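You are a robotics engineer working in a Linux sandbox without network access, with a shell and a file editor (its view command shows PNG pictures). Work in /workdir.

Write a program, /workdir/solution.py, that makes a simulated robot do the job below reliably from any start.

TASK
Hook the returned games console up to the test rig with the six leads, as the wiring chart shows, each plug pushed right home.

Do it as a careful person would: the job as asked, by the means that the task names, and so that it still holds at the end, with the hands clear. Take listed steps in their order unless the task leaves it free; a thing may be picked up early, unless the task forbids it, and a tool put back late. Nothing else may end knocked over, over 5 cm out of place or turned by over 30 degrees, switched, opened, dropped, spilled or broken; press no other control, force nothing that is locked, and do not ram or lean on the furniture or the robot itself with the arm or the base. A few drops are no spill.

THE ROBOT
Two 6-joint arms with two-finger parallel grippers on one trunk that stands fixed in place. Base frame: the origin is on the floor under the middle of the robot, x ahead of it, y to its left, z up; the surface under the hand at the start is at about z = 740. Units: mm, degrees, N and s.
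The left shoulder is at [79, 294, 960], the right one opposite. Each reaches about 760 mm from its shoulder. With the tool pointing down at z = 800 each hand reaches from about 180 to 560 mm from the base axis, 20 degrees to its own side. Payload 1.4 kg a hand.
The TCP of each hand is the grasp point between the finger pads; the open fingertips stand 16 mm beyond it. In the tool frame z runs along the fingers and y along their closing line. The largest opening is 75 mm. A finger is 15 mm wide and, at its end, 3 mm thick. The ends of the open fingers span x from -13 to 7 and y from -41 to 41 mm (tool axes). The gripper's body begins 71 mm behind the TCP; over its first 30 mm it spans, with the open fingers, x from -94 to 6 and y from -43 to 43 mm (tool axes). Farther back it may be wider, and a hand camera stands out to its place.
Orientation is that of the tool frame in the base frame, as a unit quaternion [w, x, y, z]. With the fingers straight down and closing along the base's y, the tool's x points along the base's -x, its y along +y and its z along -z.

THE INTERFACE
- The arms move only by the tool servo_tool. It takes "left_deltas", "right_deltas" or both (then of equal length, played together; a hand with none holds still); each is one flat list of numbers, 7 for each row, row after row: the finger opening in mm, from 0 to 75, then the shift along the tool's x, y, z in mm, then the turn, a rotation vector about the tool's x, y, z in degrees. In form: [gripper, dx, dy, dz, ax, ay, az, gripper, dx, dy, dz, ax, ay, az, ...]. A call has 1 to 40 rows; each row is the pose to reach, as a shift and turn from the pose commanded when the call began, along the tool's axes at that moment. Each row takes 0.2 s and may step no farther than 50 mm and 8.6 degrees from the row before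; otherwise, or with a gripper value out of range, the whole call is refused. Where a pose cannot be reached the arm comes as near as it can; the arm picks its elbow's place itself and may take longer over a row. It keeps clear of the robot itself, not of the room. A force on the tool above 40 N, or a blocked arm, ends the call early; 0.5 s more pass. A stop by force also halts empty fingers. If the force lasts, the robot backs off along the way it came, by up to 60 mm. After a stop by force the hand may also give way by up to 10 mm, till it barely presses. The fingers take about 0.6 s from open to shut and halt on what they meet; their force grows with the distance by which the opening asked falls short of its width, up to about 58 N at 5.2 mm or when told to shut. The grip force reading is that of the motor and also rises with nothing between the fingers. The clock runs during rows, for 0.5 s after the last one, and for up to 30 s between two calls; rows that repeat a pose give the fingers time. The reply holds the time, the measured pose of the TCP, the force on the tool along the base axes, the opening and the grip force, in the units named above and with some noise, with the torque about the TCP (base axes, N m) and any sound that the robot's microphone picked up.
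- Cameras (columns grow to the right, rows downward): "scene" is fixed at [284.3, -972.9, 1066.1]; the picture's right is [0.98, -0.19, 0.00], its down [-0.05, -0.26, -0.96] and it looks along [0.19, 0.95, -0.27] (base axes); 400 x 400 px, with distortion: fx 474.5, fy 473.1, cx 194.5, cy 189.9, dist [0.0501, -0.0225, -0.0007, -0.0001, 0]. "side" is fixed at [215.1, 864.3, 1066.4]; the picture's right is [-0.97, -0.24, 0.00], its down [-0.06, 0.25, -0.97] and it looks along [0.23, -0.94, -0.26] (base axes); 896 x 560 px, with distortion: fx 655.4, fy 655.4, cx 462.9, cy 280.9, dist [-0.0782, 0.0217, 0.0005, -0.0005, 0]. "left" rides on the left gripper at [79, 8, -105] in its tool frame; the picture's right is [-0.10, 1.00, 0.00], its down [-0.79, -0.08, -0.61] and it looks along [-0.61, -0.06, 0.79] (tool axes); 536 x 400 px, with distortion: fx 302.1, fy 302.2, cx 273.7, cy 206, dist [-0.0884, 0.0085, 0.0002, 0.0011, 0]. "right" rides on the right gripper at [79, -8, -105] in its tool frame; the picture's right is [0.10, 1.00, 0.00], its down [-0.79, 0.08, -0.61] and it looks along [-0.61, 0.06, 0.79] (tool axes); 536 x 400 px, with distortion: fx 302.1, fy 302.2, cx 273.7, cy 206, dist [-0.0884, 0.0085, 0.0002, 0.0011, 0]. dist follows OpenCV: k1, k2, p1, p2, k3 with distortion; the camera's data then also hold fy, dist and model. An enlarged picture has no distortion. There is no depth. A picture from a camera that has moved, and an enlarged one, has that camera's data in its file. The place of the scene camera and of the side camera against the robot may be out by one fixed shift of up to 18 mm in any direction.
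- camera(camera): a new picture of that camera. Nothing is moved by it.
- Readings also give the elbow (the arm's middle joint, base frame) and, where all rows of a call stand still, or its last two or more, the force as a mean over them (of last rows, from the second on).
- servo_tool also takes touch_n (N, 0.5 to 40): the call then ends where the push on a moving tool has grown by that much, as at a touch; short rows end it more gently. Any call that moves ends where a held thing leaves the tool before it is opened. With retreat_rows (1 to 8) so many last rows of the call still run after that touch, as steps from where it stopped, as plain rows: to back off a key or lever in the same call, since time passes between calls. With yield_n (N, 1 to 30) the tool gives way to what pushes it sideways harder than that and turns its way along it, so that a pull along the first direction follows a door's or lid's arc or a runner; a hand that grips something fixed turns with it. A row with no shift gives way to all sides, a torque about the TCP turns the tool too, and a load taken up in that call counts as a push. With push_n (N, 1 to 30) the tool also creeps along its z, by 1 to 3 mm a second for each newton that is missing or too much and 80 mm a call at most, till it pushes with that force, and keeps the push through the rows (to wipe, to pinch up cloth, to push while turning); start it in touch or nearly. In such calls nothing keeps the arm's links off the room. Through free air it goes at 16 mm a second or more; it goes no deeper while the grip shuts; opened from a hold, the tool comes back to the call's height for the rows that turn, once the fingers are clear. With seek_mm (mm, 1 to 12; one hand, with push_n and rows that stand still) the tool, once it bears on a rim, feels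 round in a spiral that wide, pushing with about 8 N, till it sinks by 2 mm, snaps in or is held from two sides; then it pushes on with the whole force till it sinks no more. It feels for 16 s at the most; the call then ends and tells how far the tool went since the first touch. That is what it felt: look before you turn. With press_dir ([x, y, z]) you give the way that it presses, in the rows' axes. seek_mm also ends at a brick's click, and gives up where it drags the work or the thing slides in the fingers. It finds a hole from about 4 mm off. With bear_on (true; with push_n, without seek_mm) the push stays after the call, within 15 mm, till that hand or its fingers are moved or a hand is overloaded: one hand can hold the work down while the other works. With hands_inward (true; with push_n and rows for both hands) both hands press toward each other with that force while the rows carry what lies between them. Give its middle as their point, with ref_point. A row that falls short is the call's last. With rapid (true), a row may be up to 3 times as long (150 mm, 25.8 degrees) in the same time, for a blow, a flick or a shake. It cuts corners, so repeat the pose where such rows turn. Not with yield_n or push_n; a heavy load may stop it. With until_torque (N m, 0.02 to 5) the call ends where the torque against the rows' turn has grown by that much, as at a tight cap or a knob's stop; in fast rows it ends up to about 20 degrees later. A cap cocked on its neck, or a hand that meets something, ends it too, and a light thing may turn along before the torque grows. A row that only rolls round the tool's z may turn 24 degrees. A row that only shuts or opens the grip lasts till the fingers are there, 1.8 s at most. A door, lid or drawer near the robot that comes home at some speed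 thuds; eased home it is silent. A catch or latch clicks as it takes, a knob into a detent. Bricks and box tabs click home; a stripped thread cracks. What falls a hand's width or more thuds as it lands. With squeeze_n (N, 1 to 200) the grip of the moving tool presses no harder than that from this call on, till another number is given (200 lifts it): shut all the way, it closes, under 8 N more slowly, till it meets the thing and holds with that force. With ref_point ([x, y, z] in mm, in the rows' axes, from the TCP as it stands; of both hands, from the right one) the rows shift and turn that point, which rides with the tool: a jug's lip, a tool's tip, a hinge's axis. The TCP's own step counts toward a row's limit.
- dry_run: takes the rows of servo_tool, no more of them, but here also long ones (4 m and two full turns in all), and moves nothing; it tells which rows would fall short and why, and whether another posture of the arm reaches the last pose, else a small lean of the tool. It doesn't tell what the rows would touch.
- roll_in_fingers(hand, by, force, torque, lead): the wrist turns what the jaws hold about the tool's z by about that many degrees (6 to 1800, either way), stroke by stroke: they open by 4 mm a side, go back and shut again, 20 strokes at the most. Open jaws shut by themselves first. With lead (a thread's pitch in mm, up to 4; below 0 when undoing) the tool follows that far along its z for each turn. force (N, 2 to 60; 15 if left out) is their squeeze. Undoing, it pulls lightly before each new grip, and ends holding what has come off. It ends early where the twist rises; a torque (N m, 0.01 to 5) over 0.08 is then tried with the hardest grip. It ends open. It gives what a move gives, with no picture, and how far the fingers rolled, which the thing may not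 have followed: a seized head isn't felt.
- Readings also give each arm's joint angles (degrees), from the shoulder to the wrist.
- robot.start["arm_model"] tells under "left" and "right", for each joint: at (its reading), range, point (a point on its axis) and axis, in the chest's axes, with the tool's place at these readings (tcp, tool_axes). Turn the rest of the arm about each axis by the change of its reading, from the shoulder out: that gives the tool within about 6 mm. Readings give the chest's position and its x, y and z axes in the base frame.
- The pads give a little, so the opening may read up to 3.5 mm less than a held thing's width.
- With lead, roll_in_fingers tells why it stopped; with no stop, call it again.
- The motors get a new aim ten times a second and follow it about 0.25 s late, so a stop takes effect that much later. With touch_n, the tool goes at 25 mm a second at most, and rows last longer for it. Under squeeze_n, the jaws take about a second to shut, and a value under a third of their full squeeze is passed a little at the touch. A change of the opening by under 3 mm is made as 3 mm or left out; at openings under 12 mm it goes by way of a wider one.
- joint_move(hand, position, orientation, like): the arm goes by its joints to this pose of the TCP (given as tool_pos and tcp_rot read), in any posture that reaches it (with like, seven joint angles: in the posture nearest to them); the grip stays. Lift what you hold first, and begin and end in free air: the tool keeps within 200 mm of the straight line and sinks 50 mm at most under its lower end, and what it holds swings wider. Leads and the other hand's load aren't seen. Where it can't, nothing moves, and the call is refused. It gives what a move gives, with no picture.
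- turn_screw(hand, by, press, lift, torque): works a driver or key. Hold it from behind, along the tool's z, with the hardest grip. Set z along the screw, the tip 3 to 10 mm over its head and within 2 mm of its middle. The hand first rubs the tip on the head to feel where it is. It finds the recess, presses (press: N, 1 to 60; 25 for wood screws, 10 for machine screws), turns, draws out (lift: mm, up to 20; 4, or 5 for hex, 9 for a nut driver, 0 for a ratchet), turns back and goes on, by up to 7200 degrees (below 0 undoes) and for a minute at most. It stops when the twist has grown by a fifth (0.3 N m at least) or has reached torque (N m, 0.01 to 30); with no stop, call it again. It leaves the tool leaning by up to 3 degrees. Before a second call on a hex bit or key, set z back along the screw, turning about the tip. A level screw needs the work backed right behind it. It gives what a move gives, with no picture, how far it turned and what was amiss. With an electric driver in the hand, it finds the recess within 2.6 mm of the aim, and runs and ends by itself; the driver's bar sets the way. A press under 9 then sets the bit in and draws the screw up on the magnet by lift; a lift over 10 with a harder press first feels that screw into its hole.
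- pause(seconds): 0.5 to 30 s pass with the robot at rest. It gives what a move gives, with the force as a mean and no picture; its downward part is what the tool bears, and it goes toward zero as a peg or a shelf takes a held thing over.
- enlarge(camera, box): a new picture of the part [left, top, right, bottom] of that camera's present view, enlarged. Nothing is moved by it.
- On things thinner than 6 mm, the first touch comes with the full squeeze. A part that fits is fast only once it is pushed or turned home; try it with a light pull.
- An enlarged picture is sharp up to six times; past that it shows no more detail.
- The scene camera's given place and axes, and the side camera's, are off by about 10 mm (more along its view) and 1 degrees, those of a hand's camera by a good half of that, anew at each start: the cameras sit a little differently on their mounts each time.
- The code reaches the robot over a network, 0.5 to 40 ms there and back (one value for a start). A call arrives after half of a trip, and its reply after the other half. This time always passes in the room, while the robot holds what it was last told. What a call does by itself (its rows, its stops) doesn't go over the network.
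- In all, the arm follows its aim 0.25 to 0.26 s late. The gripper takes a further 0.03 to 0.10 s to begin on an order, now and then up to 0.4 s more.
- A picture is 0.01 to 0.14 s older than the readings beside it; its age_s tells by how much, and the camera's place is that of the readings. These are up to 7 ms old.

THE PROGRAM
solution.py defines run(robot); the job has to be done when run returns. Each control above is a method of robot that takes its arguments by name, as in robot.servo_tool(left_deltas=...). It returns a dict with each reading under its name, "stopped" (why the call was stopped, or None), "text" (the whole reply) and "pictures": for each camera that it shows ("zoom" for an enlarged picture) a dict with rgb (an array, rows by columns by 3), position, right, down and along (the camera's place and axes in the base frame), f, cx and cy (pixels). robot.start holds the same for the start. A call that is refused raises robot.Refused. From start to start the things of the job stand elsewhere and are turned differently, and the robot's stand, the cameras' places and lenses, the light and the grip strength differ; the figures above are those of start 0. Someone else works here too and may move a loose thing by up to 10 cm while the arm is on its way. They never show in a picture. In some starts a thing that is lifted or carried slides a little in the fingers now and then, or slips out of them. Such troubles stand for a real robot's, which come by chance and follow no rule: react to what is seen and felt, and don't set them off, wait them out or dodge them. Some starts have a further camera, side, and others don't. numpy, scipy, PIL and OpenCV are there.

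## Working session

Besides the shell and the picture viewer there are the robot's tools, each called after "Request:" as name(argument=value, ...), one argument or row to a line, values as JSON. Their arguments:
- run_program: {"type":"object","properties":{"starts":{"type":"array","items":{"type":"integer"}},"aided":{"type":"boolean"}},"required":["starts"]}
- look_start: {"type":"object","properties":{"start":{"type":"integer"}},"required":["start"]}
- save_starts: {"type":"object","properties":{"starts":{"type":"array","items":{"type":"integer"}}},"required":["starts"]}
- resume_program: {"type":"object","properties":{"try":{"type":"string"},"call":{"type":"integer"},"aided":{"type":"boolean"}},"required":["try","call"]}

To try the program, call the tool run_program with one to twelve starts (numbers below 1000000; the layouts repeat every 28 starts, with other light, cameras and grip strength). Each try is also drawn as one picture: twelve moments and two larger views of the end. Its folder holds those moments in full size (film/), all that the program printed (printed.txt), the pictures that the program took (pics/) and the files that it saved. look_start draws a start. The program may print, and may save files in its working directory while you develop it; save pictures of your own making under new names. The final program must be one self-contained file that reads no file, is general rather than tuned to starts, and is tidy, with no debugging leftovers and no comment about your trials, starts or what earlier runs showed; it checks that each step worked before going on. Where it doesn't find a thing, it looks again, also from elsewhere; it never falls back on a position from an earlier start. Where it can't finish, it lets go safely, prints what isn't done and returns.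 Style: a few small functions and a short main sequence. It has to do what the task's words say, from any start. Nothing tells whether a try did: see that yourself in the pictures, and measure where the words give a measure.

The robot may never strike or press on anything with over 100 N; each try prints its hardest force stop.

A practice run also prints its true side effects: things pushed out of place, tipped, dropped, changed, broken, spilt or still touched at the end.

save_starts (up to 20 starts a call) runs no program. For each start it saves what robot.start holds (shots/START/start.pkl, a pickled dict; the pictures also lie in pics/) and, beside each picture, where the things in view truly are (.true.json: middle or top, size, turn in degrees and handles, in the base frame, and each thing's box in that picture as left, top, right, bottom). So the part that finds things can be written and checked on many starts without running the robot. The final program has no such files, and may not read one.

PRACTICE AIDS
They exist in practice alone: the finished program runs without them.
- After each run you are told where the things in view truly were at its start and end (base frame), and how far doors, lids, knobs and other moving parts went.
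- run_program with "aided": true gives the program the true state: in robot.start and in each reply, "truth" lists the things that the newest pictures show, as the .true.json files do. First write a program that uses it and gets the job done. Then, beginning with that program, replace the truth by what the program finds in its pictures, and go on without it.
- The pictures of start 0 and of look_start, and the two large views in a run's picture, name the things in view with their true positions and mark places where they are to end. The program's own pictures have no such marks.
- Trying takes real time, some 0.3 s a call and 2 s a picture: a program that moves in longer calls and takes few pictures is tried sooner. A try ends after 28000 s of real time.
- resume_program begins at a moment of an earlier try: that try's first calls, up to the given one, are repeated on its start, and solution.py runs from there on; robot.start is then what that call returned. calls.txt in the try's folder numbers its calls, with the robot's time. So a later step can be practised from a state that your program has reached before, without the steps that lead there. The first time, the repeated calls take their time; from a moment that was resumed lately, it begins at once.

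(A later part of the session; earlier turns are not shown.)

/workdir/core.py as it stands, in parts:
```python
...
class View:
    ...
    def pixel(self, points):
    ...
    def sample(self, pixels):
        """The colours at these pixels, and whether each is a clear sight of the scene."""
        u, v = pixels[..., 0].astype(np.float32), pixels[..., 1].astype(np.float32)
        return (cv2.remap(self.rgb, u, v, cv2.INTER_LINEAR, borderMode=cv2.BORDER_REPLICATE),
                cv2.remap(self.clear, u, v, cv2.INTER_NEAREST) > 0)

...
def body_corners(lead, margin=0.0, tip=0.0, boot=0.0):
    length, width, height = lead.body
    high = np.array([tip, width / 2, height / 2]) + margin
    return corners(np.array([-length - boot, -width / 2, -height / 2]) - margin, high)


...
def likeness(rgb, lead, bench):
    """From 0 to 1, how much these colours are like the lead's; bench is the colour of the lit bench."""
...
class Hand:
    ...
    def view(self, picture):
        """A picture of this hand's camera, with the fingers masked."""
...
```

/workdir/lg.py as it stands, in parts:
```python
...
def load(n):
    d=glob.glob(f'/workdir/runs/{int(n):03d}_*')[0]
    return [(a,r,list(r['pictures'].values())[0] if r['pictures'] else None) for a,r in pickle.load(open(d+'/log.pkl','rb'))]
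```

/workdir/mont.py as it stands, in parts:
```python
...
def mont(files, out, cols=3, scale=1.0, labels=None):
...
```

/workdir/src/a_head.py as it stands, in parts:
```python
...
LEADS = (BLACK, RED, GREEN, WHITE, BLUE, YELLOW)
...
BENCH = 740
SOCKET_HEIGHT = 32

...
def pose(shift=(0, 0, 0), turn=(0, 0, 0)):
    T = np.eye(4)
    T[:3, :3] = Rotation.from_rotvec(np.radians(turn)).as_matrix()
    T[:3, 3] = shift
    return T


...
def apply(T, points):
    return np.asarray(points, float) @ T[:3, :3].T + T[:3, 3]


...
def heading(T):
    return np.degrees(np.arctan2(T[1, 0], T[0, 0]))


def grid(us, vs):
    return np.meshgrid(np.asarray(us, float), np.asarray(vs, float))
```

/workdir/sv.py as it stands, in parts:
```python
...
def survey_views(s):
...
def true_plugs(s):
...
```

```bash
cd /workdir && cat mk.sh harness.py rp.py x_common.py sv.py dbg.py sh.py e13.py
```

```text
cat src/[a-y]_*.py > core.py
if [ "$1" = final ]; then cat core.py src/z_main.py | grep -v '# DEV$' > solution.py; exit; fi
cat core.py ${1:-src/z_main.py} harness.py > solution.py
if [ -n "$2" ]; then echo "REPLAY=('/workdir/runs/$2',$3)" >> solution.py; fi
python3 -m py_compile solution.py


# ================================================================ dev harness
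import pickle, copy, traceback, time as _time
np.set_printoptions(precision=1, suppress=True, linewidth=200)
def _pack(r):
    r = dict(r); r['pictures'] = {k: dict(p, rgb=cv2.imencode('.png', p['rgb'], [cv2.IMWRITE_PNG_COMPRESSION, 1])[1].tobytes()) for k, p in r.get('pictures', {}).items()}
    return r
def _unpack(r):
    r = dict(r); r['pictures'] = {k: dict(p, rgb=cv2.imdecode(np.frombuffer(p['rgb'], np.uint8), 1)) for k, p in r.get('pictures', {}).items()}
    return r
def load_rec(path):
    out = []
    with open(path + '/rec.pkl', 'rb') as f:
        while True:
            try: out.append(pickle.load(f))
            except EOFError: return out
class EndOfRecord(BaseException): pass
class FakeRefused(Exception): pass
class Proxy:
    def __init__(self, robot, replay=None, save=True):
        self.r = robot; self.n = 0; self.i = 0; self.old = []; self.truth = {}; self.t = 0
        self.Refused = robot.Refused if robot else FakeRefused
        self.f = open('rec.pkl', 'wb') if save else None
        if replay:
            rec = load_rec(replay[0]); self.old = [e for e in rec[1:] if e[0] <= replay[1]]; first = rec[0]; self.start = _unpack(first[3])
        else:
            self.start = robot.start; first = (0, 'start', {}, _pack(robot.start))
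        self.put(first)
    def put(self, e):
        if self.f: pickle.dump(e, self.f); self.f.flush()
    def __getattr__(self, name):
        def call(**kw):
            if self.i < len(self.old):
                e = self.old[self.i]; self.i += 1; self.n = e[0]
                assert e[1] == name, ('replay differs', e[0], e[1], name)
                self.put(e)
                if isinstance(e[3], str): raise self.Refused(e[3])
                r = _unpack(e[3])
            else:
                if self.r is None: raise EndOfRecord()
                self.n += 1
                try: r = getattr(self.r, name)(**kw)
                except self.Refused as x:
                    self.put((self.n, name, kw, str(x))); print('REFUSED', name, x); raise
                self.put((self.n, name, kw, _pack(r)))
            self.last = r; self.t = r.get('time', self.t)
            return r
        return call
    @property
    def live(self): return self.i >= len(self.old)
_main = run
PX = None
def say(*a):
    print('[%d %.0fs]' % (PX.n, PX.t), *[round(float(x), 2) if isinstance(x, (float, np.floating)) else x for x in a])
def plugs_true(reply, name):
    t = reply.get('truth'); t = t['things'] if isinstance(t, dict) else t or []
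    return [(np.array(x['centre']), x.get('yaw', 0) + 90, x.get('tilt')) for x in t if x['name'] == name + ' plug']
def run(robot):
    global PX
    PX = Proxy(robot, globals().get('REPLAY'))
    try: _main(PX)
    except Exception: print(traceback.format_exc())
"""offline replay: python3 rp.py run_dir [upto]; executes solution.py on the record with hooks drawing into IMS"""
import sys, os, numpy as np
def replay(run_dir, upto=10**9, hook=None, path='solution.py', **over):
    g={'__name__':'sol'}; exec(compile(open(path).read(),path,'exec'),g)
    px=g['Proxy'](None,('/workdir/runs/'+run_dir,upto),save=False); g['PX']=px; g.update(over)
    if hook: hook(g)
    try: g['_main'](px)
    except g['EndOfRecord']: pass
    return g

def side_zoom(robot, at, span):
    v = View(robot.start['pictures']['side']); u = v.pixel(np.asarray(at, float)); h = span * v.scale(np.asarray(at, float))
    robot.enlarge(camera='side', box=[int(u[0] - h), int(u[1] - h * .625), int(u[0] + h), int(u[1] + h * .625)])
def calib(h):
    V = []
    for k, y in enumerate((350, 200, 50)):
        T = tool_at([380, h.sign * y, 880], 0, -5)
        h.jump(T) if k == 0 else h.send(T, speed=240)
        V.append(h.look())
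    h.find_fingertips(V)
    return np.median(V[1].rgb[:150].reshape(-1, 3), 0)
def hold_of(lead, back=23):
    return tool_at([-back, 0, 16.5 - lead.body[2] / 2], 0, TILT)
def steps(xs=(0,), ys=(0,), zs=(0,), rolls=(0,), pitches=(0,), yaws=(0,)):
    return np.array(list(itertools.product(xs, ys, zs, rolls, pitches, yaws)), float)
def grasp(robot, h, lead, P, bench):
    G = hold_of(lead)
    h.send(pose([0, 0, 40]) @ P @ G, speed=240, grip=lead.body[1] + 22)
    v = h.look(apply(P, [-15, 0, 0]), 50)
    r = np.arange(-14, 15, 2)
    P, q = fit_plug(v, lead, P, (15, 15, 8, 3, 3, 10), steps(r, r), bench); say('plug', P[:3, 3], heading(P), q)
    P = pose(P[:3, 3], [0, 0, heading(P)])
    h.move(pose([0, 0, 16]) @ P @ G, speed=80)
    v = h.look(apply(P, [-15, 0, 0]), 35); r = np.arange(-4, 5, 2)
    P, q = fit_plug(v, lead, P, (5, 5, 4, 3, 3, 5), steps(r, r), bench); say('plug', P[:3, 3], heading(P), q)
    P = pose(P[:3, 3], [0, 0, heading(P)])
    h.move(pose([0, 0, 5]) @ P @ G, speed=60); say(offset(P @ G, h.tool))
    for i in range(4):
        z = h.tool[2, 3]; h.send(pose([0, 0, -3]) @ h.aim); say(offset(P @ G, h.tool), h.force)
        if z - h.tool[2, 3] < 1: break
    held = np.linalg.solve(h.tool, P)
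    h.send(h.aim, grip=0, wait=3); say('width', h.opening)
    h.send(pose([0, 0, 40]) @ h.aim)
    return held
def in_hand(h, lead, held, bench, v=None, spread=(3, 2, 2, 1.5, 4, 1.5)):
    v = v or h.look(apply(h.tool @ held, [-10, 0, 0]), 30); r = np.arange(-3, 4, 1.5)
    P, q = fit_plug(v, lead, v.tool @ held, spread, steps(r, r, pitches=(-4, 0, 4)), bench)
    held = np.linalg.solve(v.tool, P); say('held', offset(np.linalg.inv(hold_of(lead)), held), q)
    return held
from dbg import *
import json,glob
def load_rec(path):
    out=[]
    with open(path+'/rec.pkl','rb') as f:
        while True:
            try: out.append(pickle.load(f))
            except EOFError: return out
def unpack(r):
    r=dict(r); r['pictures']={k:dict(p,rgb=cv2.imdecode(np.frombuffer(p['rgb'],np.uint8),1)) for k,p in r.get('pictures',{}).items()}; return r
def survey_views(s):
    rec=load_rec(f'runs/018_start{s}'); st=unpack(rec[0][3]); out={}
    for side in ('left','right'):
        h=fake_hand(st,side); P=[]
        for a,b in zip(rec[1:],rec[2:]):
            if b[1]=='camera' and b[2]['camera']==side: P.append((a[3],unpack(b[3])['pictures'][side]))
        def views():
            V=[]
            for r,p in P: h.read(r); V.append(h.view(p))
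            return V
        h.find_fingertips(views()[:6]); out[side]=(h,views())
    return out
def true_plugs(s):
    T={}
    for f in glob.glob(f'shots/{s%28}/pics/*.true.json'):
        for t in json.load(open(f))['things']:
            if t['name'].endswith('plug'): T[(t['name'].split()[0],tuple(t['centre']))]=t['yaw']+90
            if t['name']=='yellow lead':
                c=np.array(t['corners']); c=c[np.argsort(c[:,1])]
                T[('yellow',tuple(c[0]+[0,-25,0]))]=-90; T[('yellow',tuple(c[-1]+[0,25,0]))]=90
    return T
from core import *
from mont import mont
np.set_printoptions(precision=2,suppress=True,linewidth=170)
def draw_plug(v,lead,T,txt=''):
    im=(255*(v.rgb/255).clip(0,1)**.7*(0.75+0.25*v.clear[...,None])).astype(np.uint8).copy()
    for u in v.pixel(apply(T,outline(v,lead,T)[0])): cv2.circle(im,tuple((u*16).astype(int).tolist()),16,(255,0,255),-1,cv2.LINE_AA,4)
    for u in v.pixel(apply(T,[[lead.tip,0,0],[-lead.body[0]-10,0,0]])): cv2.circle(im,tuple((u*16).astype(int).tolist()),40,(0,255,255),1,cv2.LINE_AA,4)
    cv2.putText(im,txt,(5,30),0,.5,(0,255,255))
    return im
import pickle, time, types
def fake_hand(start,side):
    r=types.SimpleNamespace(start=start); return Hand(r,side)
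def draw_face(v,name,F,used=None,im=None,txt=''):
    if im is None: im=(255*(v.rgb/255).clip(0,1)**.7*(0.6+0.4*v.clear[...,None])).astype(np.uint8).copy()
    for s in SOCKETS:
        if s.face!=name: continue
        w,h=s.lead.hole[0]/2,s.lead.hole[-1]/2
        for ww,hh in [(w,h)]+([(19.1,12.4)] if name=='rig' else []):
            P=v.pixel(apply(F,[[0,s.y+a*ww,b*hh] for a,b in((-1,-1),(1,-1),(1,1),(-1,1))]))
            cv2.polylines(im,[(P*16).astype(np.int32)],True,(255,0,255),1,cv2.LINE_AA,4)
    if used is not None:
        for m in used:
            u=v.pixel(apply(F,[0,m[0],m[1]])); cv2.circle(im,tuple((u*16).astype(int).tolist()),30,(0,255,0),-1,cv2.LINE_AA,4)
    if txt: cv2.putText(im,txt,(5,50 if name=='rig' else 70),0,.5,(0,255,255))
    return im
import sys,os,glob
from mont import mont
d=sorted(glob.glob('runs/*'))[-1] if sys.argv[1]=='last' else glob.glob(f'runs/{int(sys.argv[1]):03d}_*')[0]
fs=[f for f in sorted(glob.glob(d+'/pics/*.png')) if '/000_' not in f]
if len(sys.argv)>4: fs=eval('fs['+sys.argv[4]+']') if ':' in sys.argv[4] else [f for f in fs if int(os.path.basename(f).split('_')[0]) in eval(sys.argv[4]+',')]
from PIL import Image
ims=[Image.open(f).convert('RGB') for f in fs]; ims=[i.resize((536,int(i.height*536/i.width))) for i in ims]
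mont(ims,'tmp/a.png',int(sys.argv[2]),float(sys.argv[3]),[os.path.basename(f) for f in fs])

def side_zoom(robot, at, span):
    v = View(robot.start['pictures']['side']); u = v.pixel(np.asarray(at, float)); h = span * v.scale(np.asarray(at, float))
    robot.enlarge(camera='side', box=[int(u[0] - h), int(u[1] - h * .625), int(u[0] + h), int(u[1] + h * .625)])
def calib(h):
    V = []
    for k, y in enumerate((350, 200, 50)):
        T = tool_at([380, h.sign * y, 880], 0, -5)
        h.jump(T) if k == 0 else h.send(T, speed=240)
        V.append(h.look())
    h.find_fingertips(V)
    return np.median(V[1].rgb[:150].reshape(-1, 3), 0)
def hold_of(lead, back=23):
    return tool_at([-back, 0, 16.5 - lead.body[2] / 2], 0, TILT)
def steps(xs=(0,), ys=(0,), zs=(0,), rolls=(0,), pitches=(0,), yaws=(0,)):
    return np.array(list(itertools.product(xs, ys, zs, rolls, pitches, yaws)), float)
def grasp(robot, h, lead, P, bench):
    G = hold_of(lead)
    h.send(pose([0, 0, 40]) @ P @ G, speed=240, grip=lead.body[1] + 22)
    v = h.look(apply(P, [-15, 0, 0]), 50)
    r = np.arange(-14, 15, 2)
    P, q = fit_plug(v, lead, P, (15, 15, 8, 3, 3, 10), steps(r, r), bench); say('plug', P[:3, 3], heading(P), q)
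    P = pose(P[:3, 3], [0, 0, heading(P)])
    h.move(pose([0, 0, 16]) @ P @ G, speed=80)
    v = h.look(apply(P, [-15, 0, 0]), 35); r = np.arange(-4, 5, 2)
    P, q = fit_plug(v, lead, P, (5, 5, 4, 3, 3, 5), steps(r, r), bench); say('plug', P[:3, 3], heading(P), q)
    P = pose(P[:3, 3], [0, 0, heading(P)])
    h.move(pose([0, 0, 5]) @ P @ G, speed=60); say(offset(P @ G, h.tool))
    for i in range(4):
        z = h.tool[2, 3]; h.send(pose([0, 0, -3]) @ h.aim); say(offset(P @ G, h.tool), h.force)
        if z - h.tool[2, 3] < 1: break
    held = np.linalg.solve(h.tool, P)
    h.send(h.aim, grip=0, wait=3); say('width', h.opening)
    h.send(pose([0, 0, 40]) @ h.aim)
    return held
def in_hand(h, lead, held, bench, v=None, spread=(3, 2, 2, 1.5, 4, 1.5)):
    v = v or h.look(apply(h.tool @ held, [-10, 0, 0]), 30); r = np.arange(-3, 4, 1.5)
    P, q = fit_plug(v, lead, v.tool @ held, spread, steps(r, r, pitches=(-4, 0, 4)), bench)
    held = np.linalg.solve(v.tool, P); say('held', offset(np.linalg.inv(hold_of(lead)), held), q)
    return held
def run(robot):
    for side in ('left', 'right'):
        h = Hand(robot, side); V = []
        for k, y in enumerate((570, 460, 350, 240, 130, 20)):
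            T = tool_at([360, h.sign * y, 890], 0, -10)
            h.jump(T) if k == 0 else h.send(T, speed=240)
            V.append(h.look())
        h.find_fingertips(V)
        for y in (40, 200, 360):
            h.send(tool_at([420, h.sign * y, 835], 0, 20), speed=240); h.look()
        h.send(tool_at([330, h.sign * 480, 900], 0, 0), speed=240)
    say('ok')
```

```bash
cd /workdir && cat e8_base.py e12.py t7.py mont.py; ls runs | tr '\n' ' '
```

```text
def side_zoom(robot, at, span):
    v = View(robot.start['pictures']['side']); u = v.pixel(np.asarray(at, float)); h = span * v.scale(np.asarray(at, float))
    robot.enlarge(camera='side', box=[int(u[0] - h), int(u[1] - h * .625), int(u[0] + h), int(u[1] + h * .625)])
def calib(h):
    V = []
    for k, y in enumerate((350, 200, 50)):
        T = tool_at([380, h.sign * y, 880], 0, -5)
        h.jump(T) if k == 0 else h.send(T, speed=240)
        V.append(h.look())
    h.find_fingertips(V)
    return np.median(V[1].rgb[:150].reshape(-1, 3), 0)
def hold_of(lead, back=23):
    return tool_at([-back, 0, 16.5 - lead.body[2] / 2], 0, TILT)
def steps(xs=(0,), ys=(0,), zs=(0,), rolls=(0,), pitches=(0,), yaws=(0,)):
    return np.array(list(itertools.product(xs, ys, zs, rolls, pitches, yaws)), float)
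def grasp(robot, h, lead, P, bench):
    G = hold_of(lead)
    h.send(pose([0, 0, 40]) @ P @ G, speed=240, grip=lead.body[1] + 22)
    v = h.look(apply(P, [-15, 0, 0]), 50)
    r = np.arange(-14, 15, 2)
    P, q = fit_plug(v, lead, P, (15, 15, 8, 3, 3, 10), steps(r, r), bench); say('plug', P[:3, 3], heading(P), q)
    P = pose(P[:3, 3], [0, 0, heading(P)])
    h.move(pose([0, 0, 16]) @ P @ G, speed=80)
    v = h.look(apply(P, [-15, 0, 0]), 35); r = np.arange(-4, 5, 2)
    P, q = fit_plug(v, lead, P, (5, 5, 4, 3, 3, 5), steps(r, r), bench); say('plug', P[:3, 3], heading(P), q)
    P = pose(P[:3, 3], [0, 0, heading(P)])
    h.move(pose([0, 0, 5]) @ P @ G, speed=60); say(offset(P @ G, h.tool))
    for i in range(4):
        z = h.tool[2, 3]; h.send(pose([0, 0, -3]) @ h.aim); say(offset(P @ G, h.tool), h.force)
        if z - h.tool[2, 3] < 1: break
    held = np.linalg.solve(h.tool, P)
    h.send(h.aim, grip=0, wait=3); say('width', h.opening)
    h.send(pose([0, 0, 40]) @ h.aim)
    return held
def in_hand(h, lead, held, bench, v=None, spread=(3, 2, 2, 1.5, 4, 1.5)):
    v = v or h.look(apply(h.tool @ held, [-10, 0, 0]), 30); r = np.arange(-3, 4, 1.5)
    P, q = fit_plug(v, lead, v.tool @ held, spread, steps(r, r, pitches=(-4, 0, 4)), bench)
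    held = np.linalg.solve(v.tool, P); say('held', offset(np.linalg.inv(hold_of(lead)), held), q)
    return held
def run(robot):
    h = Hand(robot, 'left'); bench = calib(h); say(h.eye_shift, bench)
    h.send(tool_at([420, 200, 830], 0, 20)); v = h.look()
    rig, u = fit_face(v, 'rig', pose((531, -40, 772)), (20, 100, 10, 3, 3, 5), [((140, 40), 1.5), ((6, 6), .8), ((3, 3), .4)]); say(offset(np.eye(4), rig), len(u))
    lead = GREEN; s = SOCKETS[5]
    c, yaw, _ = max(plugs_true(robot.start, lead.name), key=lambda p: p[0][1])
    P = pose(c, [0, 0, yaw]) @ pose([(lead.body[0] + 10 - lead.tip) / 2, 0, 0])
    held = grasp(robot, h, lead, P, bench)
    G = np.linalg.inv(held)
    h.send(rig @ pose([-lead.tip - 40, s.y, 20]) @ G)
    def rel():
        return offset(rig @ pose([0, s.y, 0]), h.tool @ held)
    for gap in (25, 15, 8, 4):
        h.move(rig @ pose([-lead.tip - gap, s.y, 0]) @ G, speed=50)
        v = h.look()
        rig, u = fit_face(v, 'rig', rig, (8, 8, 8, 2, 2, 2), [((10, 10), .5), ((2, 2), .3)]); say(offset(np.eye(4), rig), len(u))
        say('rel', rel(), plugs_true(robot.last, lead.name)[:1])
    h.settle(rig @ pose([-lead.tip - 3, s.y, 0]) @ G, 0.5)
    say('rel', rel())
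    h.look(apply(rig, [-10, s.y, 0]), 30)
    side_zoom(robot, apply(rig, [-20, s.y, 0]), 60)
    for i in range(14):
        h.send(pose(rig[:3, 0] * 3) @ h.aim, wait=1)
        say('rel', rel(), 'F', h.force, plugs_true(robot.last, lead.name)[:1], h.reply['stopped'], [l for l in h.reply['text'].split('\n') if not l.startswith(('left_', 'right_', 'chest', 'time', 'truth'))])
        if i in (3, 7, 13): side_zoom(robot, apply(rig, [-20, s.y, 0]), 60); h.look(apply(rig, [-10, s.y, 0]), 30)

def side_zoom(robot, at, span):
    v = View(robot.start['pictures']['side']); u = v.pixel(np.asarray(at, float)); h = span * v.scale(np.asarray(at, float))
    robot.enlarge(camera='side', box=[int(u[0] - h), int(u[1] - h * .625), int(u[0] + h), int(u[1] + h * .625)])
def calib(h):
    V = []
    for k, y in enumerate((350, 200, 50)):
        T = tool_at([380, h.sign * y, 880], 0, -5)
        h.jump(T) if k == 0 else h.send(T, speed=240)
        V.append(h.look())
    h.find_fingertips(V)
    return np.median(V[1].rgb[:150].reshape(-1, 3), 0)
def hold_of(lead, back=23):
    return tool_at([-back, 0, 16.5 - lead.body[2] / 2], 0, TILT)
def steps(xs=(0,), ys=(0,), zs=(0,), rolls=(0,), pitches=(0,), yaws=(0,)):
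    return np.array(list(itertools.product(xs, ys, zs, rolls, pitches, yaws)), float)
def grasp(robot, h, lead, P, bench):
    G = hold_of(lead)
    h.send(pose([0, 0, 40]) @ P @ G, speed=240, grip=lead.body[1] + 22)
    v = h.look(apply(P, [-15, 0, 0]), 50)
    r = np.arange(-14, 15, 2)
    P, q = fit_plug(v, lead, P, (15, 15, 8, 3, 3, 10), steps(r, r), bench); say('plug', P[:3, 3], heading(P), q)
    P = pose(P[:3, 3], [0, 0, heading(P)])
    h.move(pose([0, 0, 16]) @ P @ G, speed=80)
    v = h.look(apply(P, [-15, 0, 0]), 35); r = np.arange(-4, 5, 2)
    P, q = fit_plug(v, lead, P, (5, 5, 4, 3, 3, 5), steps(r, r), bench); say('plug', P[:3, 3], heading(P), q)
    P = pose(P[:3, 3], [0, 0, heading(P)])
    h.move(pose([0, 0, 5]) @ P @ G, speed=60); say(offset(P @ G, h.tool))
    for i in range(4):
        z = h.tool[2, 3]; h.send(pose([0, 0, -3]) @ h.aim); say(offset(P @ G, h.tool), h.force)
        if z - h.tool[2, 3] < 1: break
    held = np.linalg.solve(h.tool, P)
    h.send(h.aim, grip=0, wait=3); say('width', h.opening)
    h.send(pose([0, 0, 40]) @ h.aim)
    return held
def in_hand(h, lead, held, bench, v=None, spread=(3, 2, 2, 1.5, 4, 1.5)):
    v = v or h.look(apply(h.tool @ held, [-10, 0, 0]), 30); r = np.arange(-3, 4, 1.5)
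    P, q = fit_plug(v, lead, v.tool @ held, spread, steps(r, r, pitches=(-4, 0, 4)), bench)
    held = np.linalg.solve(v.tool, P); say('held', offset(np.linalg.inv(hold_of(lead)), held), q)
    return held
def run(robot):
    np.set_printoptions(precision=2, suppress=True, linewidth=200)
    robot.start = pickle.load(open('/workdir/shots/0/start.pkl', 'rb'))
    h = Hand(robot, 'left'); h.read(robot.pause(seconds=0.5)); h.aim = h.tool; h.grip = 0
    q = h.inverse(h.tool); J = h.forward(q)[1]; KP = np.array([80, 80, 80, 12, 10, 10.])
    d = np.degrees(np.degrees(J[:3]).T / 1000 @ np.array([7., 0, 0]) / KP); D = []
    def go(x):
        h.send(h.forward(q + d + x)[0], wait=3, speed=60)
        qq = h.inverse(h.tool); W = np.r_[h.force, h.reply['left_wrist_torque']]
        D.append((q + d + x - qq, W, h.forward(qq)[1], qq - q, h.reply['stopped']))
    go(np.zeros(6))
    for j, a in enumerate((1.2, 1.5, 1.2, 3, 4, 3)):
        for s in (1, -1, 0): go(np.eye(6)[j] * a * s)
    pickle.dump(D, open('D.pkl', 'wb'))
from sv import *
import sys
from multiprocessing import Pool
def one(s):
    S=survey_views(s); line=f'{s}:'; t=time.time()
    for side,(h,V) in S.items():
        fits=[]; sec=[]
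        for v in V[6:]:
            A=[fit_face(v,'rig',pose((535,y,774)),(20,40,12,4,4,5),24) for y in range(-200,81,35)]
            best=max(A,key=lambda f:len(f[1])); fits.append(best)
            sec.append(max([len(f[1]) for f in A if abs(f[0][1,3]-best[0][1,3])>30],default=0))
        best=max(fits,key=lambda f:len(f[1]))[0]; lv=pose((535,best[1,3],774))
        con=[fit_face(v,'console',lv@pose((-10,0,0)),(15,15,12,4,4,5),24) for v in V[6:8]]
        line+=f' {side[0]} rig '+' '.join(f'{F[0,3]:.0f},{F[1,3]:.0f}({len(u)}/{k})' for (F,u),k in zip(fits,sec))+f' yaw {heading(best):.1f} con '+' '.join(f'{offset(r[0],F)[[0,1,5]].round(0)}({len(u)})' for (F,u),r in zip(con,fits))+'\n  '
    return line.rstrip()+' %.1fs'%(time.time()-t)
if __name__=='__main__':
    cv2.setNumThreads(1)
    for l in Pool(2).imap(one,range(12)): print(l)
import sys, numpy as np
from PIL import Image, ImageDraw
def mont(files, out, cols=3, scale=1.0, labels=None):
    ims=[f if isinstance(f,Image.Image) else (Image.fromarray(f) if isinstance(f,np.ndarray) else Image.open(f).convert('RGB')) for f in files]
    ims=[i.resize((int(i.width*scale),int(i.height*scale)),Image.LANCZOS) for i in ims]
    w=max(i.width for i in ims);h=max(i.height for i in ims)
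    rows=(len(ims)+cols-1)//cols
    M=Image.new('RGB',(w*cols,h*rows))
    for k,i in enumerate(ims):
        M.paste(i,((k%cols)*w,(k//cols)*h))
        l=labels[k] if labels else (files[k][-24:] if isinstance(files[k],str) else str(k))
        ImageDraw.Draw(M).text(((k%cols)*w+3,(k//cols)*h+3),l,fill=(255,0,255))
    M.save(out)
if __name__=='__main__':
    mont(sys.argv[4:],sys.argv[1],int(sys.argv[2]),float(sys.argv[3]))
003_start0 004_start0 005_start0 006_start0 007_start1 007_start2 008_start0 009_start0 010_start3 010_start4 011_start0 012_start0 013_start0 014_start0 015_start0 016_start0 016_start3 017_start0 018_start0 018_start1 018_start10 018_start11 018_start2 018_start3 018_start4 018_start5 018_start6 018_start7 018_start8 018_start9 
```

View /workdir/start0/pics/000_side.png

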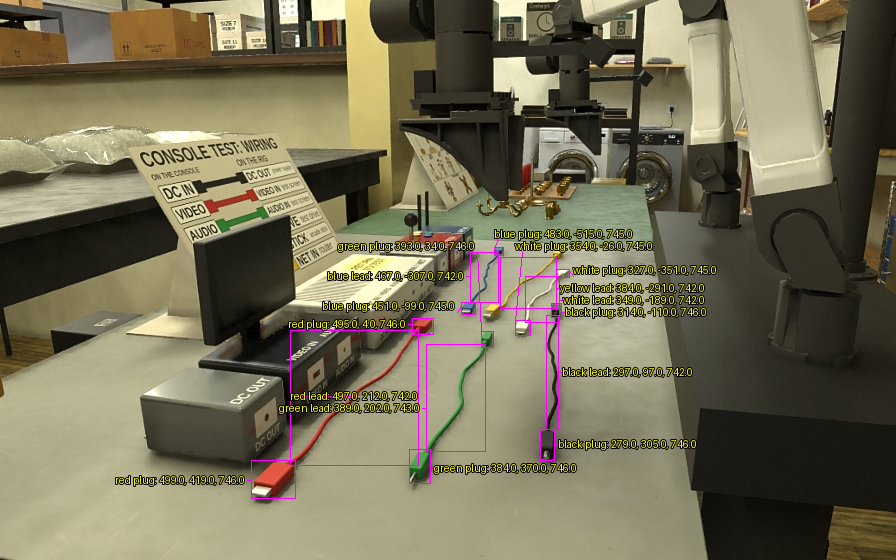

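```bash
cd /workdir && cat > t9.py <<'E'
from sv import *
import sys
s=int(sys.argv[1]); S=survey_views(s); ims=[]
for side,(h,V) in S.items():
    for v in V[:6]: ims.append((v.rgb*(0.6+0.4*v.clear[...,None])).astype(np.uint8))
mont(ims,'tmp/a.png',3,0.8)
E
python3 t9.py 8 && echo ok
```

```text
ok
```

View /workdir/tmp/a.png

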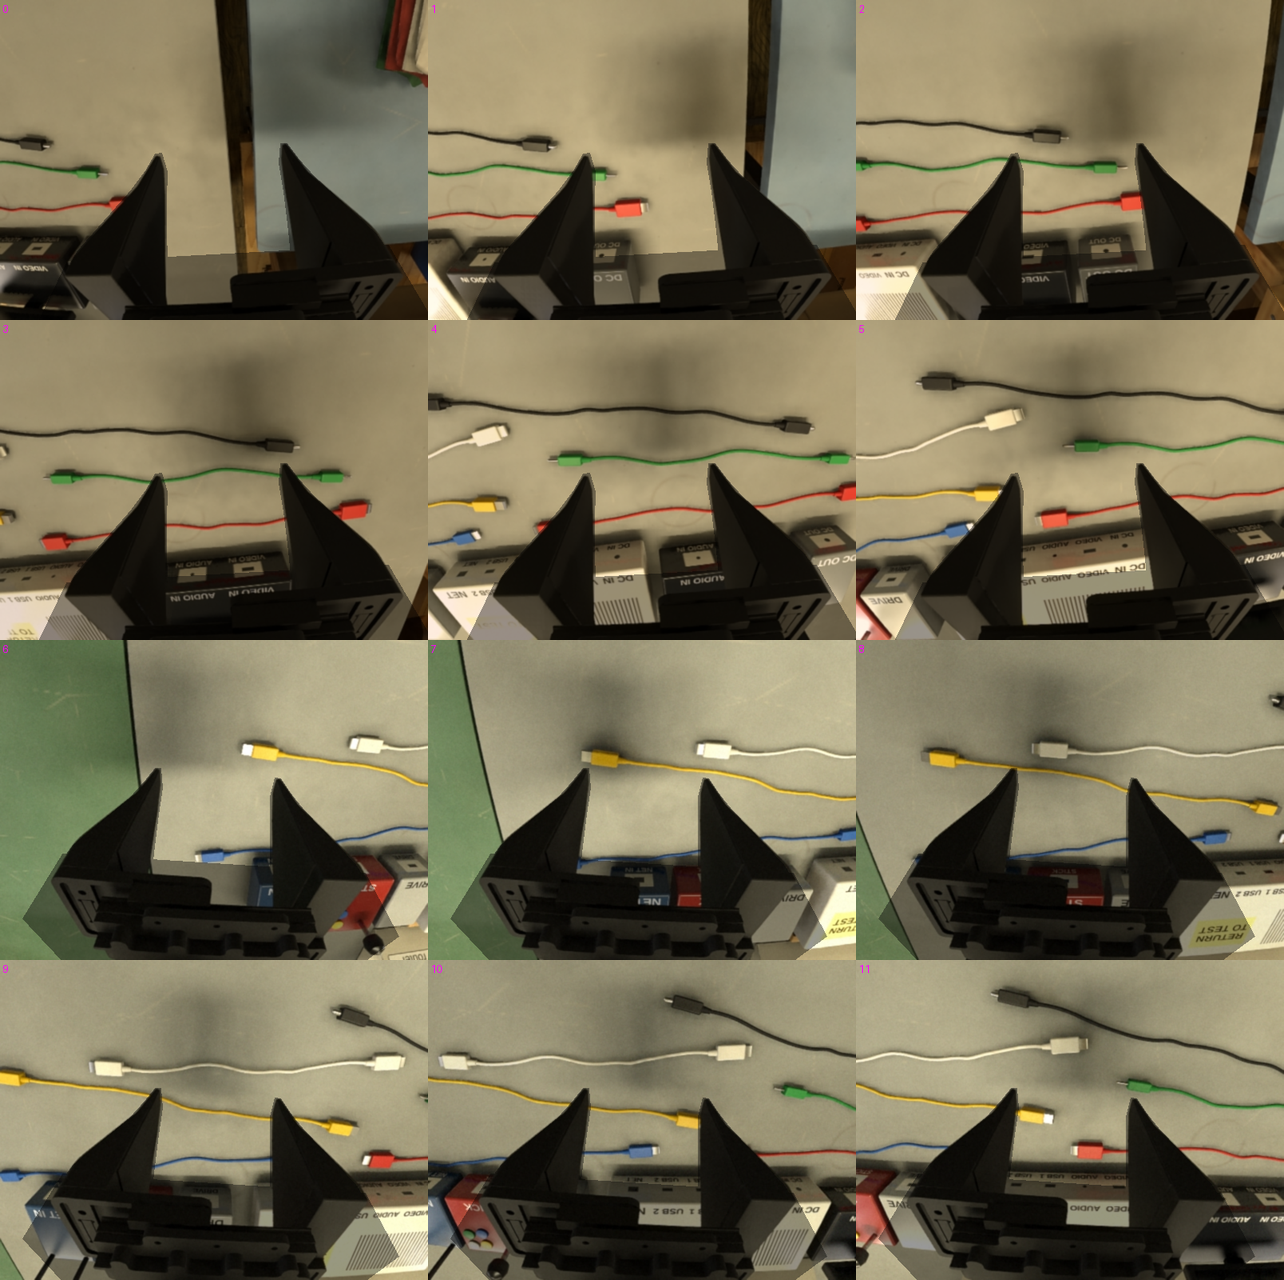

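```bash
cd /workdir && sed -i 's/^SOCKET_HEIGHT = 32/SOCKET_HEIGHT = 34/' src/a_head.py && cat > src/d_spot.py <<'E'


def spot_plugs(view, lead):
    """The places on the bench that look like a plug of this lead with its cable behind it, as (score, pose)."""
    def along(us, vs):
        """The likeness on these lines of each try, as an array of tries by us by vs."""
        spots = np.complex64(tries[:, None, None] + ways[:, None, None] * np.add.outer(us, 1j * np.array(vs)) / step)
        flat = spots.reshape(len(tries), -1)
        return cv2.remap(like, flat.real.copy(), flat.imag.copy(), cv2.INTER_LINEAR).reshape(spots.shape)

    step, (length, width, height) = 1.5, lead.body
    xs, ys = grid(np.arange(150, 600, step), view.eye[1] + np.arange(-260, 260, step))
    points = np.stack([xs, ys, np.full_like(xs, BENCH + height / 2)], -1)
    colours, seen = view.sample(view.pixel(points))
    colours[~seen] = np.median(colours[seen], 0)
    like = np.float32(likeness(colours, lead, np.float32(cv2.medianBlur(np.uint8(colours), 41))) * seen)
    blobs = cv2.GaussianBlur(like, (0, 0), 4 / step) - cv2.GaussianBlur(like, (0, 0), 14 / step)
    found = []
    for row, col in np.argwhere((blobs > 0.15) & (blobs == cv2.dilate(blobs, np.ones((19, 19))))):
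        shifts, yaws = (a.ravel() for a in grid(np.arange(-10, 11, 2), np.radians(np.arange(0, 360, 5))))
        ways = np.exp(1j * yaws)
        tries = col + 1j * row + ways * (shifts + length / 2) / step
        lengthwise = np.linspace(-length, 0, 12)
        body = along(lengthwise, np.linspace(1 - width / 2, width / 2 - 1, 5)).mean((1, 2))
        sides = along(lengthwise, [-width / 2 - 8, width / 2 + 8]).mean(1).max(1)
        ahead = along(np.arange(lead.tip + 6, lead.tip + 20, 3), [-3, 0, 3]).max(2).mean(1)
        rear = along(-length - np.arange(6, 32, 3), [-9, -3, -1.5, 0, 1.5, 3, 9])
        cable = (rear[..., 1:-1].max(2) - rear[..., [0, -1]].max(2)).mean(1)
        scores = (body - sides) * (0.7 + 0.3 * np.clip(2 * cable, 0, 1)) + 0.2 * (cable - 2 * ahead)
        k = scores.argmax()
        place = points[0, 0] + step * np.array([tries[k].real, tries[k].imag, 0])
        if view.sample(view.pixel(apply(pose(place, (0, 0, np.degrees(yaws[k]))), body_corners(lead, 3, 12, 12)))[None])[1].all():
            found.append((scores[k], pose(place, (0, 0, np.degrees(yaws[k])))))
    return sorted(found, key=lambda spot: -spot[0])
E
sh mk.sh e13.py && cat > t10.py <<'E'
from sv import *
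from multiprocessing import Pool
def one(s):
    S=survey_views(s); T=true_plugs(s); out=[]; t=time.time()
    for side,(h,V) in S.items():
        for lead in LEADS:
            if lead.hand!=side: continue
            tp=[]
            for (n,c),y in T.items():
                if n==lead.name and all(np.hypot(c[0]-d[0],c[1]-d[1])>20 for d,_ in tp): tp.append((c,y))
            good=[[] for _ in tp]; bad=[]
            for i,v in enumerate(V[:6]):
                for sc,P in spot_plugs(v,lead):
                    c=apply(P,[-14,0,0]); ok=False
                    for k,(d,y) in enumerate(tp):
                        if np.hypot(*(c-d)[:2])<60 and abs((heading(P)-y+180)%360-180)<35: good[k].append(sc); ok=True
                    if not ok: bad.append((round(float(sc),2),i,int(c[0]),int(c[1]),int(heading(P))))
            bad.sort(reverse=True)
            g=[max(x,default=0) for x in good]
            if len(g)!=2 or min(g)<0.6 or (bad and bad[0][0]>0.45): out.append(f'{s} {lead.name} '+' '.join(f'{max(x,default=0):.2f}x{len(x)}' for x in good)+f' bad {bad[:2]}')
    return '\n'.join(out)+' %.1fs'%(time.time()-t)
if __name__=='__main__':
    cv2.setNumThreads(1)
    for l in Pool(2).imap(one,range(12)): print(l)
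E
python3 t10.py
```

```text
0 black 1.10x3 1.13x2 bad [(0.68, 4, 537, 154, -85), (0.68, 3, 540, 237, 85)]
0 red 0.67x1 0.92x2 bad [(0.57, 0, 312, 757, 5), (0.48, 3, 500, 214, -85)]
0 green 1.19x4 1.20x3 bad [(0.87, 0, 310, 742, -5), (0.69, 5, 378, 210, 109)]
0 white 1.13x3 1.05x4 bad [(0.79, 5, 545, -277, -75), (0.71, 5, 539, -254, 105)]
0 blue 1.18x4 1.17x3 bad [(0.57, 0, 480, -343, 95), (0.57, 0, 477, -339, 95)]
0 yellow 1.17x3 1.19x4 bad [(0.49, 5, 388, -137, -105), (0.49, 4, 387, -254, -90)] 1.5s
1 black 1.13x4 1.09x7 bad [(0.6, 3, 532, 218, -90), (0.59, 0, 493, 561, 5)]
1 red 0.65x1 1.13x2 bad [(0.55, 0, 321, 752, -15), (0.47, 4, 479, 131, -105)]
1 green 1.19x3 1.20x2 bad [(0.83, 0, 316, 737, -10), (0.81, 5, 404, 176, -59)]
1 white 1.13x3 1.13x7 bad [(0.58, 5, 499, 28, 85), (0.46, 1, 504, -433, 80)]
1 blue 1.19x3 1.18x3 bad [(0.55, 5, 462, -260, -95), (0.55, 2, 469, -310, 89)]
1 yellow 1.02x1 1.19x5 bad [(0.49, 2, 383, -117, 95), (0.48, 5, 392, -225, 75)] 1.5s
2 black 1.11x6 0.99x5 bad [(0.84, 2, 457, 516, -165), (0.83, 0, 517, 546, 165)]
2 red 1.13x3 0.00x0 bad [(0.6, 0, 308, 684, 0), (0.47, 3, 492, 242, -75)]
2 green 1.19x4 1.19x4 bad [(0.66, 2, 342, 133, -90), (0.65, 5, 336, 25, -85)]
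2 white 0.81x3 0.00x0 bad [(0.79, 1, 515, -467, 80), (0.7, 4, 500, -160, -100)]
2 blue 1.11x2 1.16x3 bad [(0.56, 3, 481, -276, -100), (0.56, 2, 492, -328, 89)]
2 yellow 1.15x3 1.15x5 bad [(0.49, 3, 364, -232, -80), (0.49, 3, 359, -244, 95)] 1.4s
3 black 1.11x7 0.96x4 bad [(0.71, 3, 537, 191, -80), (0.7, 2, 543, 341, 89)]
3 red 1.10x2 0.00x0 bad [(0.47, 4, 459, 293, 80), (0.47, 2, 474, 340, -75)]
3 green 1.19x1 1.20x2 bad [(0.69, 0, 458, 341, -100), (0.68, 5, 427, 176, -80)]
3 white 0.92x3 0.96x4 bad [(0.66, 5, 494, -51, -85), (0.61, 5, 487, 31, 95)]
3 blue 1.18x3 1.09x1 bad [(0.55, 2, 458, -150, -100), (0.55, 1, 472, -221, 89)]
3 yellow 1.16x5 1.10x3 bad [(0.5, 4, 321, -163, -90), (0.48, 4, 322, -150, 80)] 1.4s
4 black 1.11x7 0.44x1 bad [(0.85, 0, 511, 489, -19), (0.64, 1, 393, 226, -95)]
4 red 1.13x4 0.00x0 bad [(0.61, 1, 306, 644, 5), (0.55, 0, 312, 634, 0)]
4 green 1.19x2 1.19x2 bad [(0.77, 1, 305, 630, -5), (0.72, 3, 405, 10, -100)]
4 white 1.02x5 1.05x3 bad [(0.72, 5, 481, -34, 95), (0.64, 0, 514, -529, 80)]
4 blue 1.17x3 0.00x0 bad [(0.54, 0, 492, -552, -85), (0.53, 0, 484, -580, 95)]
4 yellow 1.16x3 1.18x2 bad [(0.56, 5, 300, -151, -85), (0.56, 3, 315, -149, -85)] 1.4s
5 black 0.91x6 1.10x2 bad [(0.69, 5, 530, 46, -80), (0.58, 3, 476, 457, -170)]
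5 red 1.13x2 0.91x2 bad [(0.52, 0, 479, 320, -50), (0.47, 4, 477, 117, -90)]
5 green 1.19x2 1.19x2 bad [(0.8, 1, 310, 630, 0), (0.7, 3, 437, 37, 75)]
5 white 1.06x2 1.09x6 bad [(0.47, 5, 492, -53, -90), (0.43, 0, 520, -522, 180)]
5 blue 1.18x3 1.19x2 bad [(0.57, 0, 436, -393, -59), (0.55, 4, 370, -161, 85)]
5 yellow 1.19x3 1.18x3 bad [(0.51, 3, 390, -437, 89), (0.5, 3, 396, -404, -114)] 1.5s
6 black 1.07x1 1.02x4 bad [(0.61, 0, 514, 593, 15), (0.54, 4, 533, 104, 95)]
6 red 1.13x3 1.13x2 bad [(0.47, 2, 502, 309, -75), (0.46, 4, 469, 344, 89)]
6 green 1.18x5 0.00x0 bad [(0.74, 2, 357, 123, -109), (0.71, 3, 345, 118, -120)]
6 white 1.10x4 1.15x4 bad [(0.71, 1, 530, -434, 80), (0.62, 5, 558, -281, -80)]
6 blue 1.18x3 1.17x2 bad [(0.58, 3, 488, -243, -100), (0.58, 1, 510, -413, 80)]
6 yellow 1.17x4 1.15x4 bad [(0.52, 2, 358, -384, -90), (0.5, 2, 355, -373, -90)] 1.3s
7 black 1.15x3 1.09x4 bad [(1.05, 3, 513, 228, -95), (0.96, 3, 515, 217, -85)]
7 green 1.19x2 1.19x2 bad [(0.7, 5, 438, 185, 80), (0.7, 0, 447, 326, -100)]
7 white 1.10x2 1.07x5 bad [(0.63, 3, 544, -241, -90), (0.45, 2, 511, -372, 180)]
7 blue 1.19x4 1.20x3 bad [(0.53, 3, 454, -217, 89), (0.52, 5, 442, -207, -90)]
7 yellow 1.10x1 1.19x4 bad [(0.56, 4, 448, -311, 89), (0.53, 2, 455, -303, 85)] 1.5s
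8 black 1.13x6 1.15x1 bad [(0.74, 4, 541, 139, -80), (0.63, 0, 379, 326, -95)]
8 red 1.08x2 0.98x3 bad [(0.6, 0, 319, 758, 5), (0.48, 3, 491, 221, 80)]
8 green 1.19x3 1.20x4 bad [(0.87, 0, 314, 742, 0), (0.72, 2, 412, 146, -90)]
8 white 1.08x4 1.14x5 bad [(0.55, 4, 502, -142, -95), (0.45, 5, 500, -13, -85)]
8 blue 1.15x1 0.41x1 bad [(0.55, 3, 489, -249, 105), (0.54, 5, 495, -243, 109)]
8 yellow 1.18x3 1.18x3 bad [(0.5, 4, 408, -297, 89), (0.5, 2, 408, -153, -100)] 1.3s
9 black 1.15x7 1.13x2 bad [(0.48, 5, 540, 277, 89), (0.47, 2, 342, 128, -95)]
9 red 0.00x0 0.80x1 bad [(0.48, 4, 509, 127, 100), (0.46, 4, 509, 141, -105)]
9 green 1.19x6 1.20x5 bad [(0.89, 0, 319, 761, 0), (0.77, 4, 360, 254, 89)]
9 white 1.08x4 1.13x5 bad [(0.6, 3, 543, -283, -90), (0.51, 3, 540, -286, -95)]
9 blue 1.17x2 1.19x5 bad [(0.54, 5, 421, -180, 59), (0.51, 3, 381, -398, 70)]
9 yellow 1.18x3 1.17x3 bad [(0.58, 3, 387, -328, 95), (0.56, 4, 390, -325, 95)] 1.3s
10 black 1.01x6 1.15x5 bad [(0.68, 3, 560, 191, -85), (0.59, 3, 561, 201, -90)]
10 red 1.07x3 1.14x3 bad [(0.51, 2, 520, 357, 75), (0.5, 3, 498, 212, 89)]
10 green 1.19x2 1.19x4 bad [(0.73, 2, 437, 153, 70), (0.71, 5, 445, 159, 89)]
10 white 1.10x3 1.07x4 bad [(0.69, 3, 546, -184, 80), (0.59, 3, 542, -196, 85)]
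10 blue 0.54x2 1.16x1 bad [(0.52, 3, 471, -232, -85), (0.5, 3, 468, -209, 105)]
10 yellow 1.16x1 1.19x5 bad [(0.51, 2, 406, -118, 100), (0.5, 4, 434, -295, 105)] 1.4s
11 black 0.61x1 0.00x0 bad [(0.43, 5, 528, 272, 89), (0.21, 4, 406, -35, 89)]
11 red 0.47x1 1.04x2 bad [(0.5, 0, 488, 521, -55), (0.47, 5, 464, 231, -100)]
11 green 1.18x4 1.19x5 bad [(0.68, 5, 387, 161, 89), (0.68, 0, 387, 339, -90)]
11 white 1.13x2 1.12x4 bad [(0.9, 5, 507, -52, -95), (0.72, 4, 505, -108, -95)]
11 blue 1.18x3 1.19x6 bad [(0.54, 5, 402, -155, 85), (0.52, 5, 401, -164, 80)]
11 yellow 1.18x2 1.19x2 bad [(0.54, 5, 414, -159, 89), (0.54, 2, 411, -145, 89)] 1.2s
```

```bash
cd /workdir && cat > t11.py <<'E'
from sv import *
import sys
L={l.name:l for l in LEADS}; ims=[]
for a in sys.argv[1:]:
    s,n,i=a.split(','); lead=L[n]; h,V=survey_views(int(s))[lead.hand]; v=V[int(i)]
    im=(255*(v.rgb/255)**.8).astype(np.uint8).copy()
    for sc,P in spot_plugs(v,lead)[:3]:
        u=v.pixel(apply(P,[[0,0,0],[-lead.body[0],0,0]])).astype(int)
        cv2.circle(im,tuple(u[0].tolist()),3,(255,0,255)); cv2.putText(im,'%.2f'%sc,(int(u[1][0]),int(u[1][1])-12),0,.4,(255,0,255))
    cv2.putText(im,a,(30,20),0,.5,(0,255,255)); ims.append(im[100:])
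mont(ims,'tmp/a.png',3,0.9)
E
python3 t11.py 7,black,3 11,white,5 2,black,2 4,black,0 11,black,1 11,black,4 2,white,1 2,white,4 4,black,2 && echo ok
```

```text
ok
```

View /workdir/tmp/a.png

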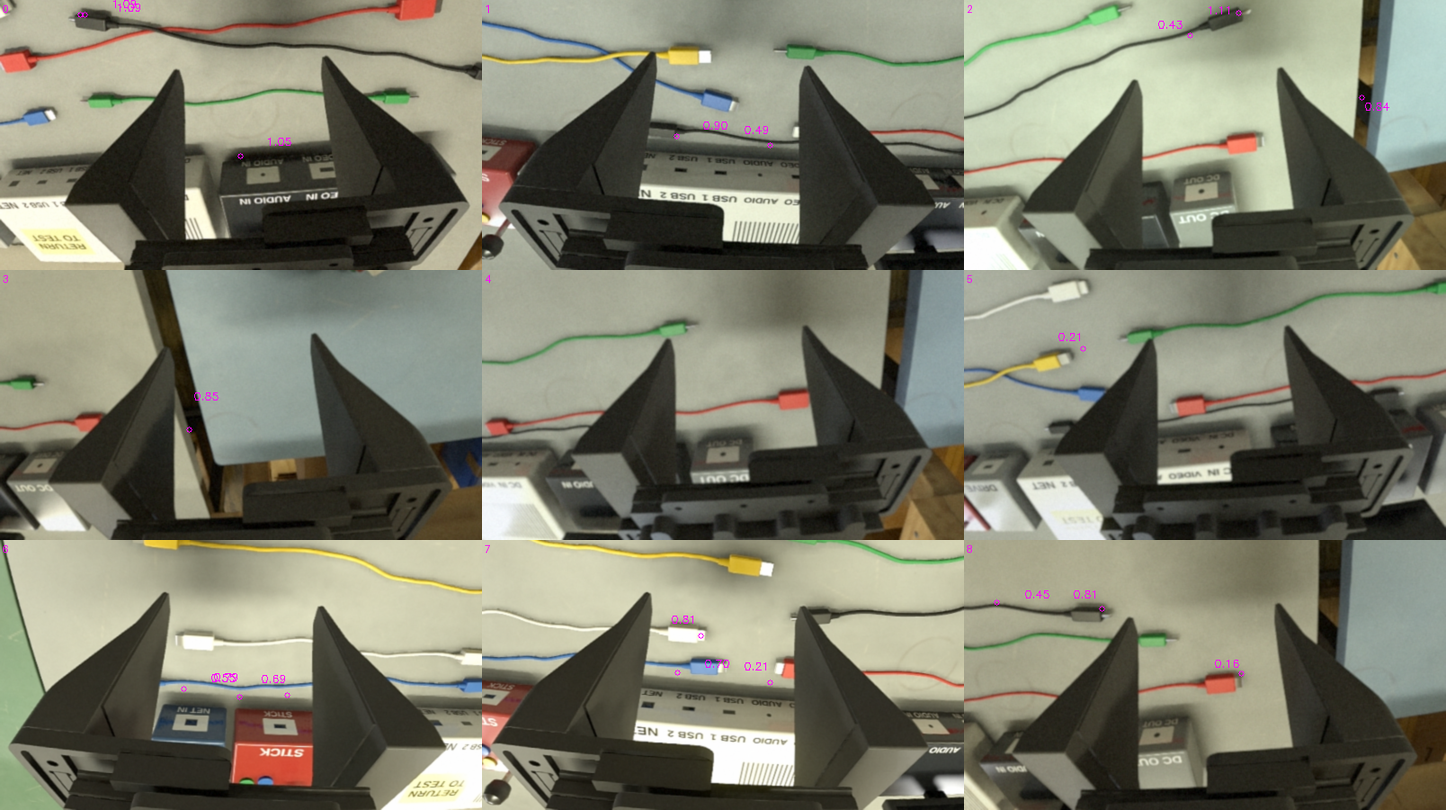

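```bash
cd /workdir && ls runs/012_start0/pics | grep png | tr '\n' ' '; python3 sh.py 12 3 0.9 4:13 && echo ok; python3 - <<'E'
import pickle,numpy as np
s=pickle.load(open('/workdir/shots/0/start.pkl','rb'))
np.set_printoptions(precision=1,suppress=True)
for k,v in s['arm_model']['left'].items(): print(k,np.array(v).tolist())
E
```

```text
024_left.png 026_left.png 028_left.png 030_left.png 037_zoom.png 038_zoom.png 044_zoom.png 045_zoom.png 050_zoom.png 051_zoom.png 059_zoom.png 060_zoom.png ok
at [16.34, 13.46, 0.0, 89.06, 77.26, 89.76, 16.25]
range [[-148.0, 173.0], [-88.0, 118.0], [0.0, 0.0], [2.0, 175.0], [-88.0, 88.0], [2.0, 178.0], [-118.0, 118.0]]
point [[60.0, 300.0, -40.9], [79.2, 294.3, 0.0], [79.2, 294.3, 0.0], [138.2, 277.1, 256.7], [380.2, 206.1, 262.2], [418.3, 194.9, 188.3], [380.5, 205.9, 152.9]]
axis [[0.0, 0.0, -1.0], [0.2813, 0.9596, 0.0], [0.0, 0.0, 0.0], [0.2813, 0.9596, 0.0], [0.2813, 0.9596, 0.0], [0.9596, -0.2813, 0.0038], [-0.0024, 0.0051, 1.0]]
slides [False, False, False, False, False, False, False]
tcp [336.8, 205.3, 21.8]
tool_axes [[-1.0, 0.0017, -0.0024], [0.0017, 1.0, -0.0051], [0.0024, -0.0051, -1.0]]
```

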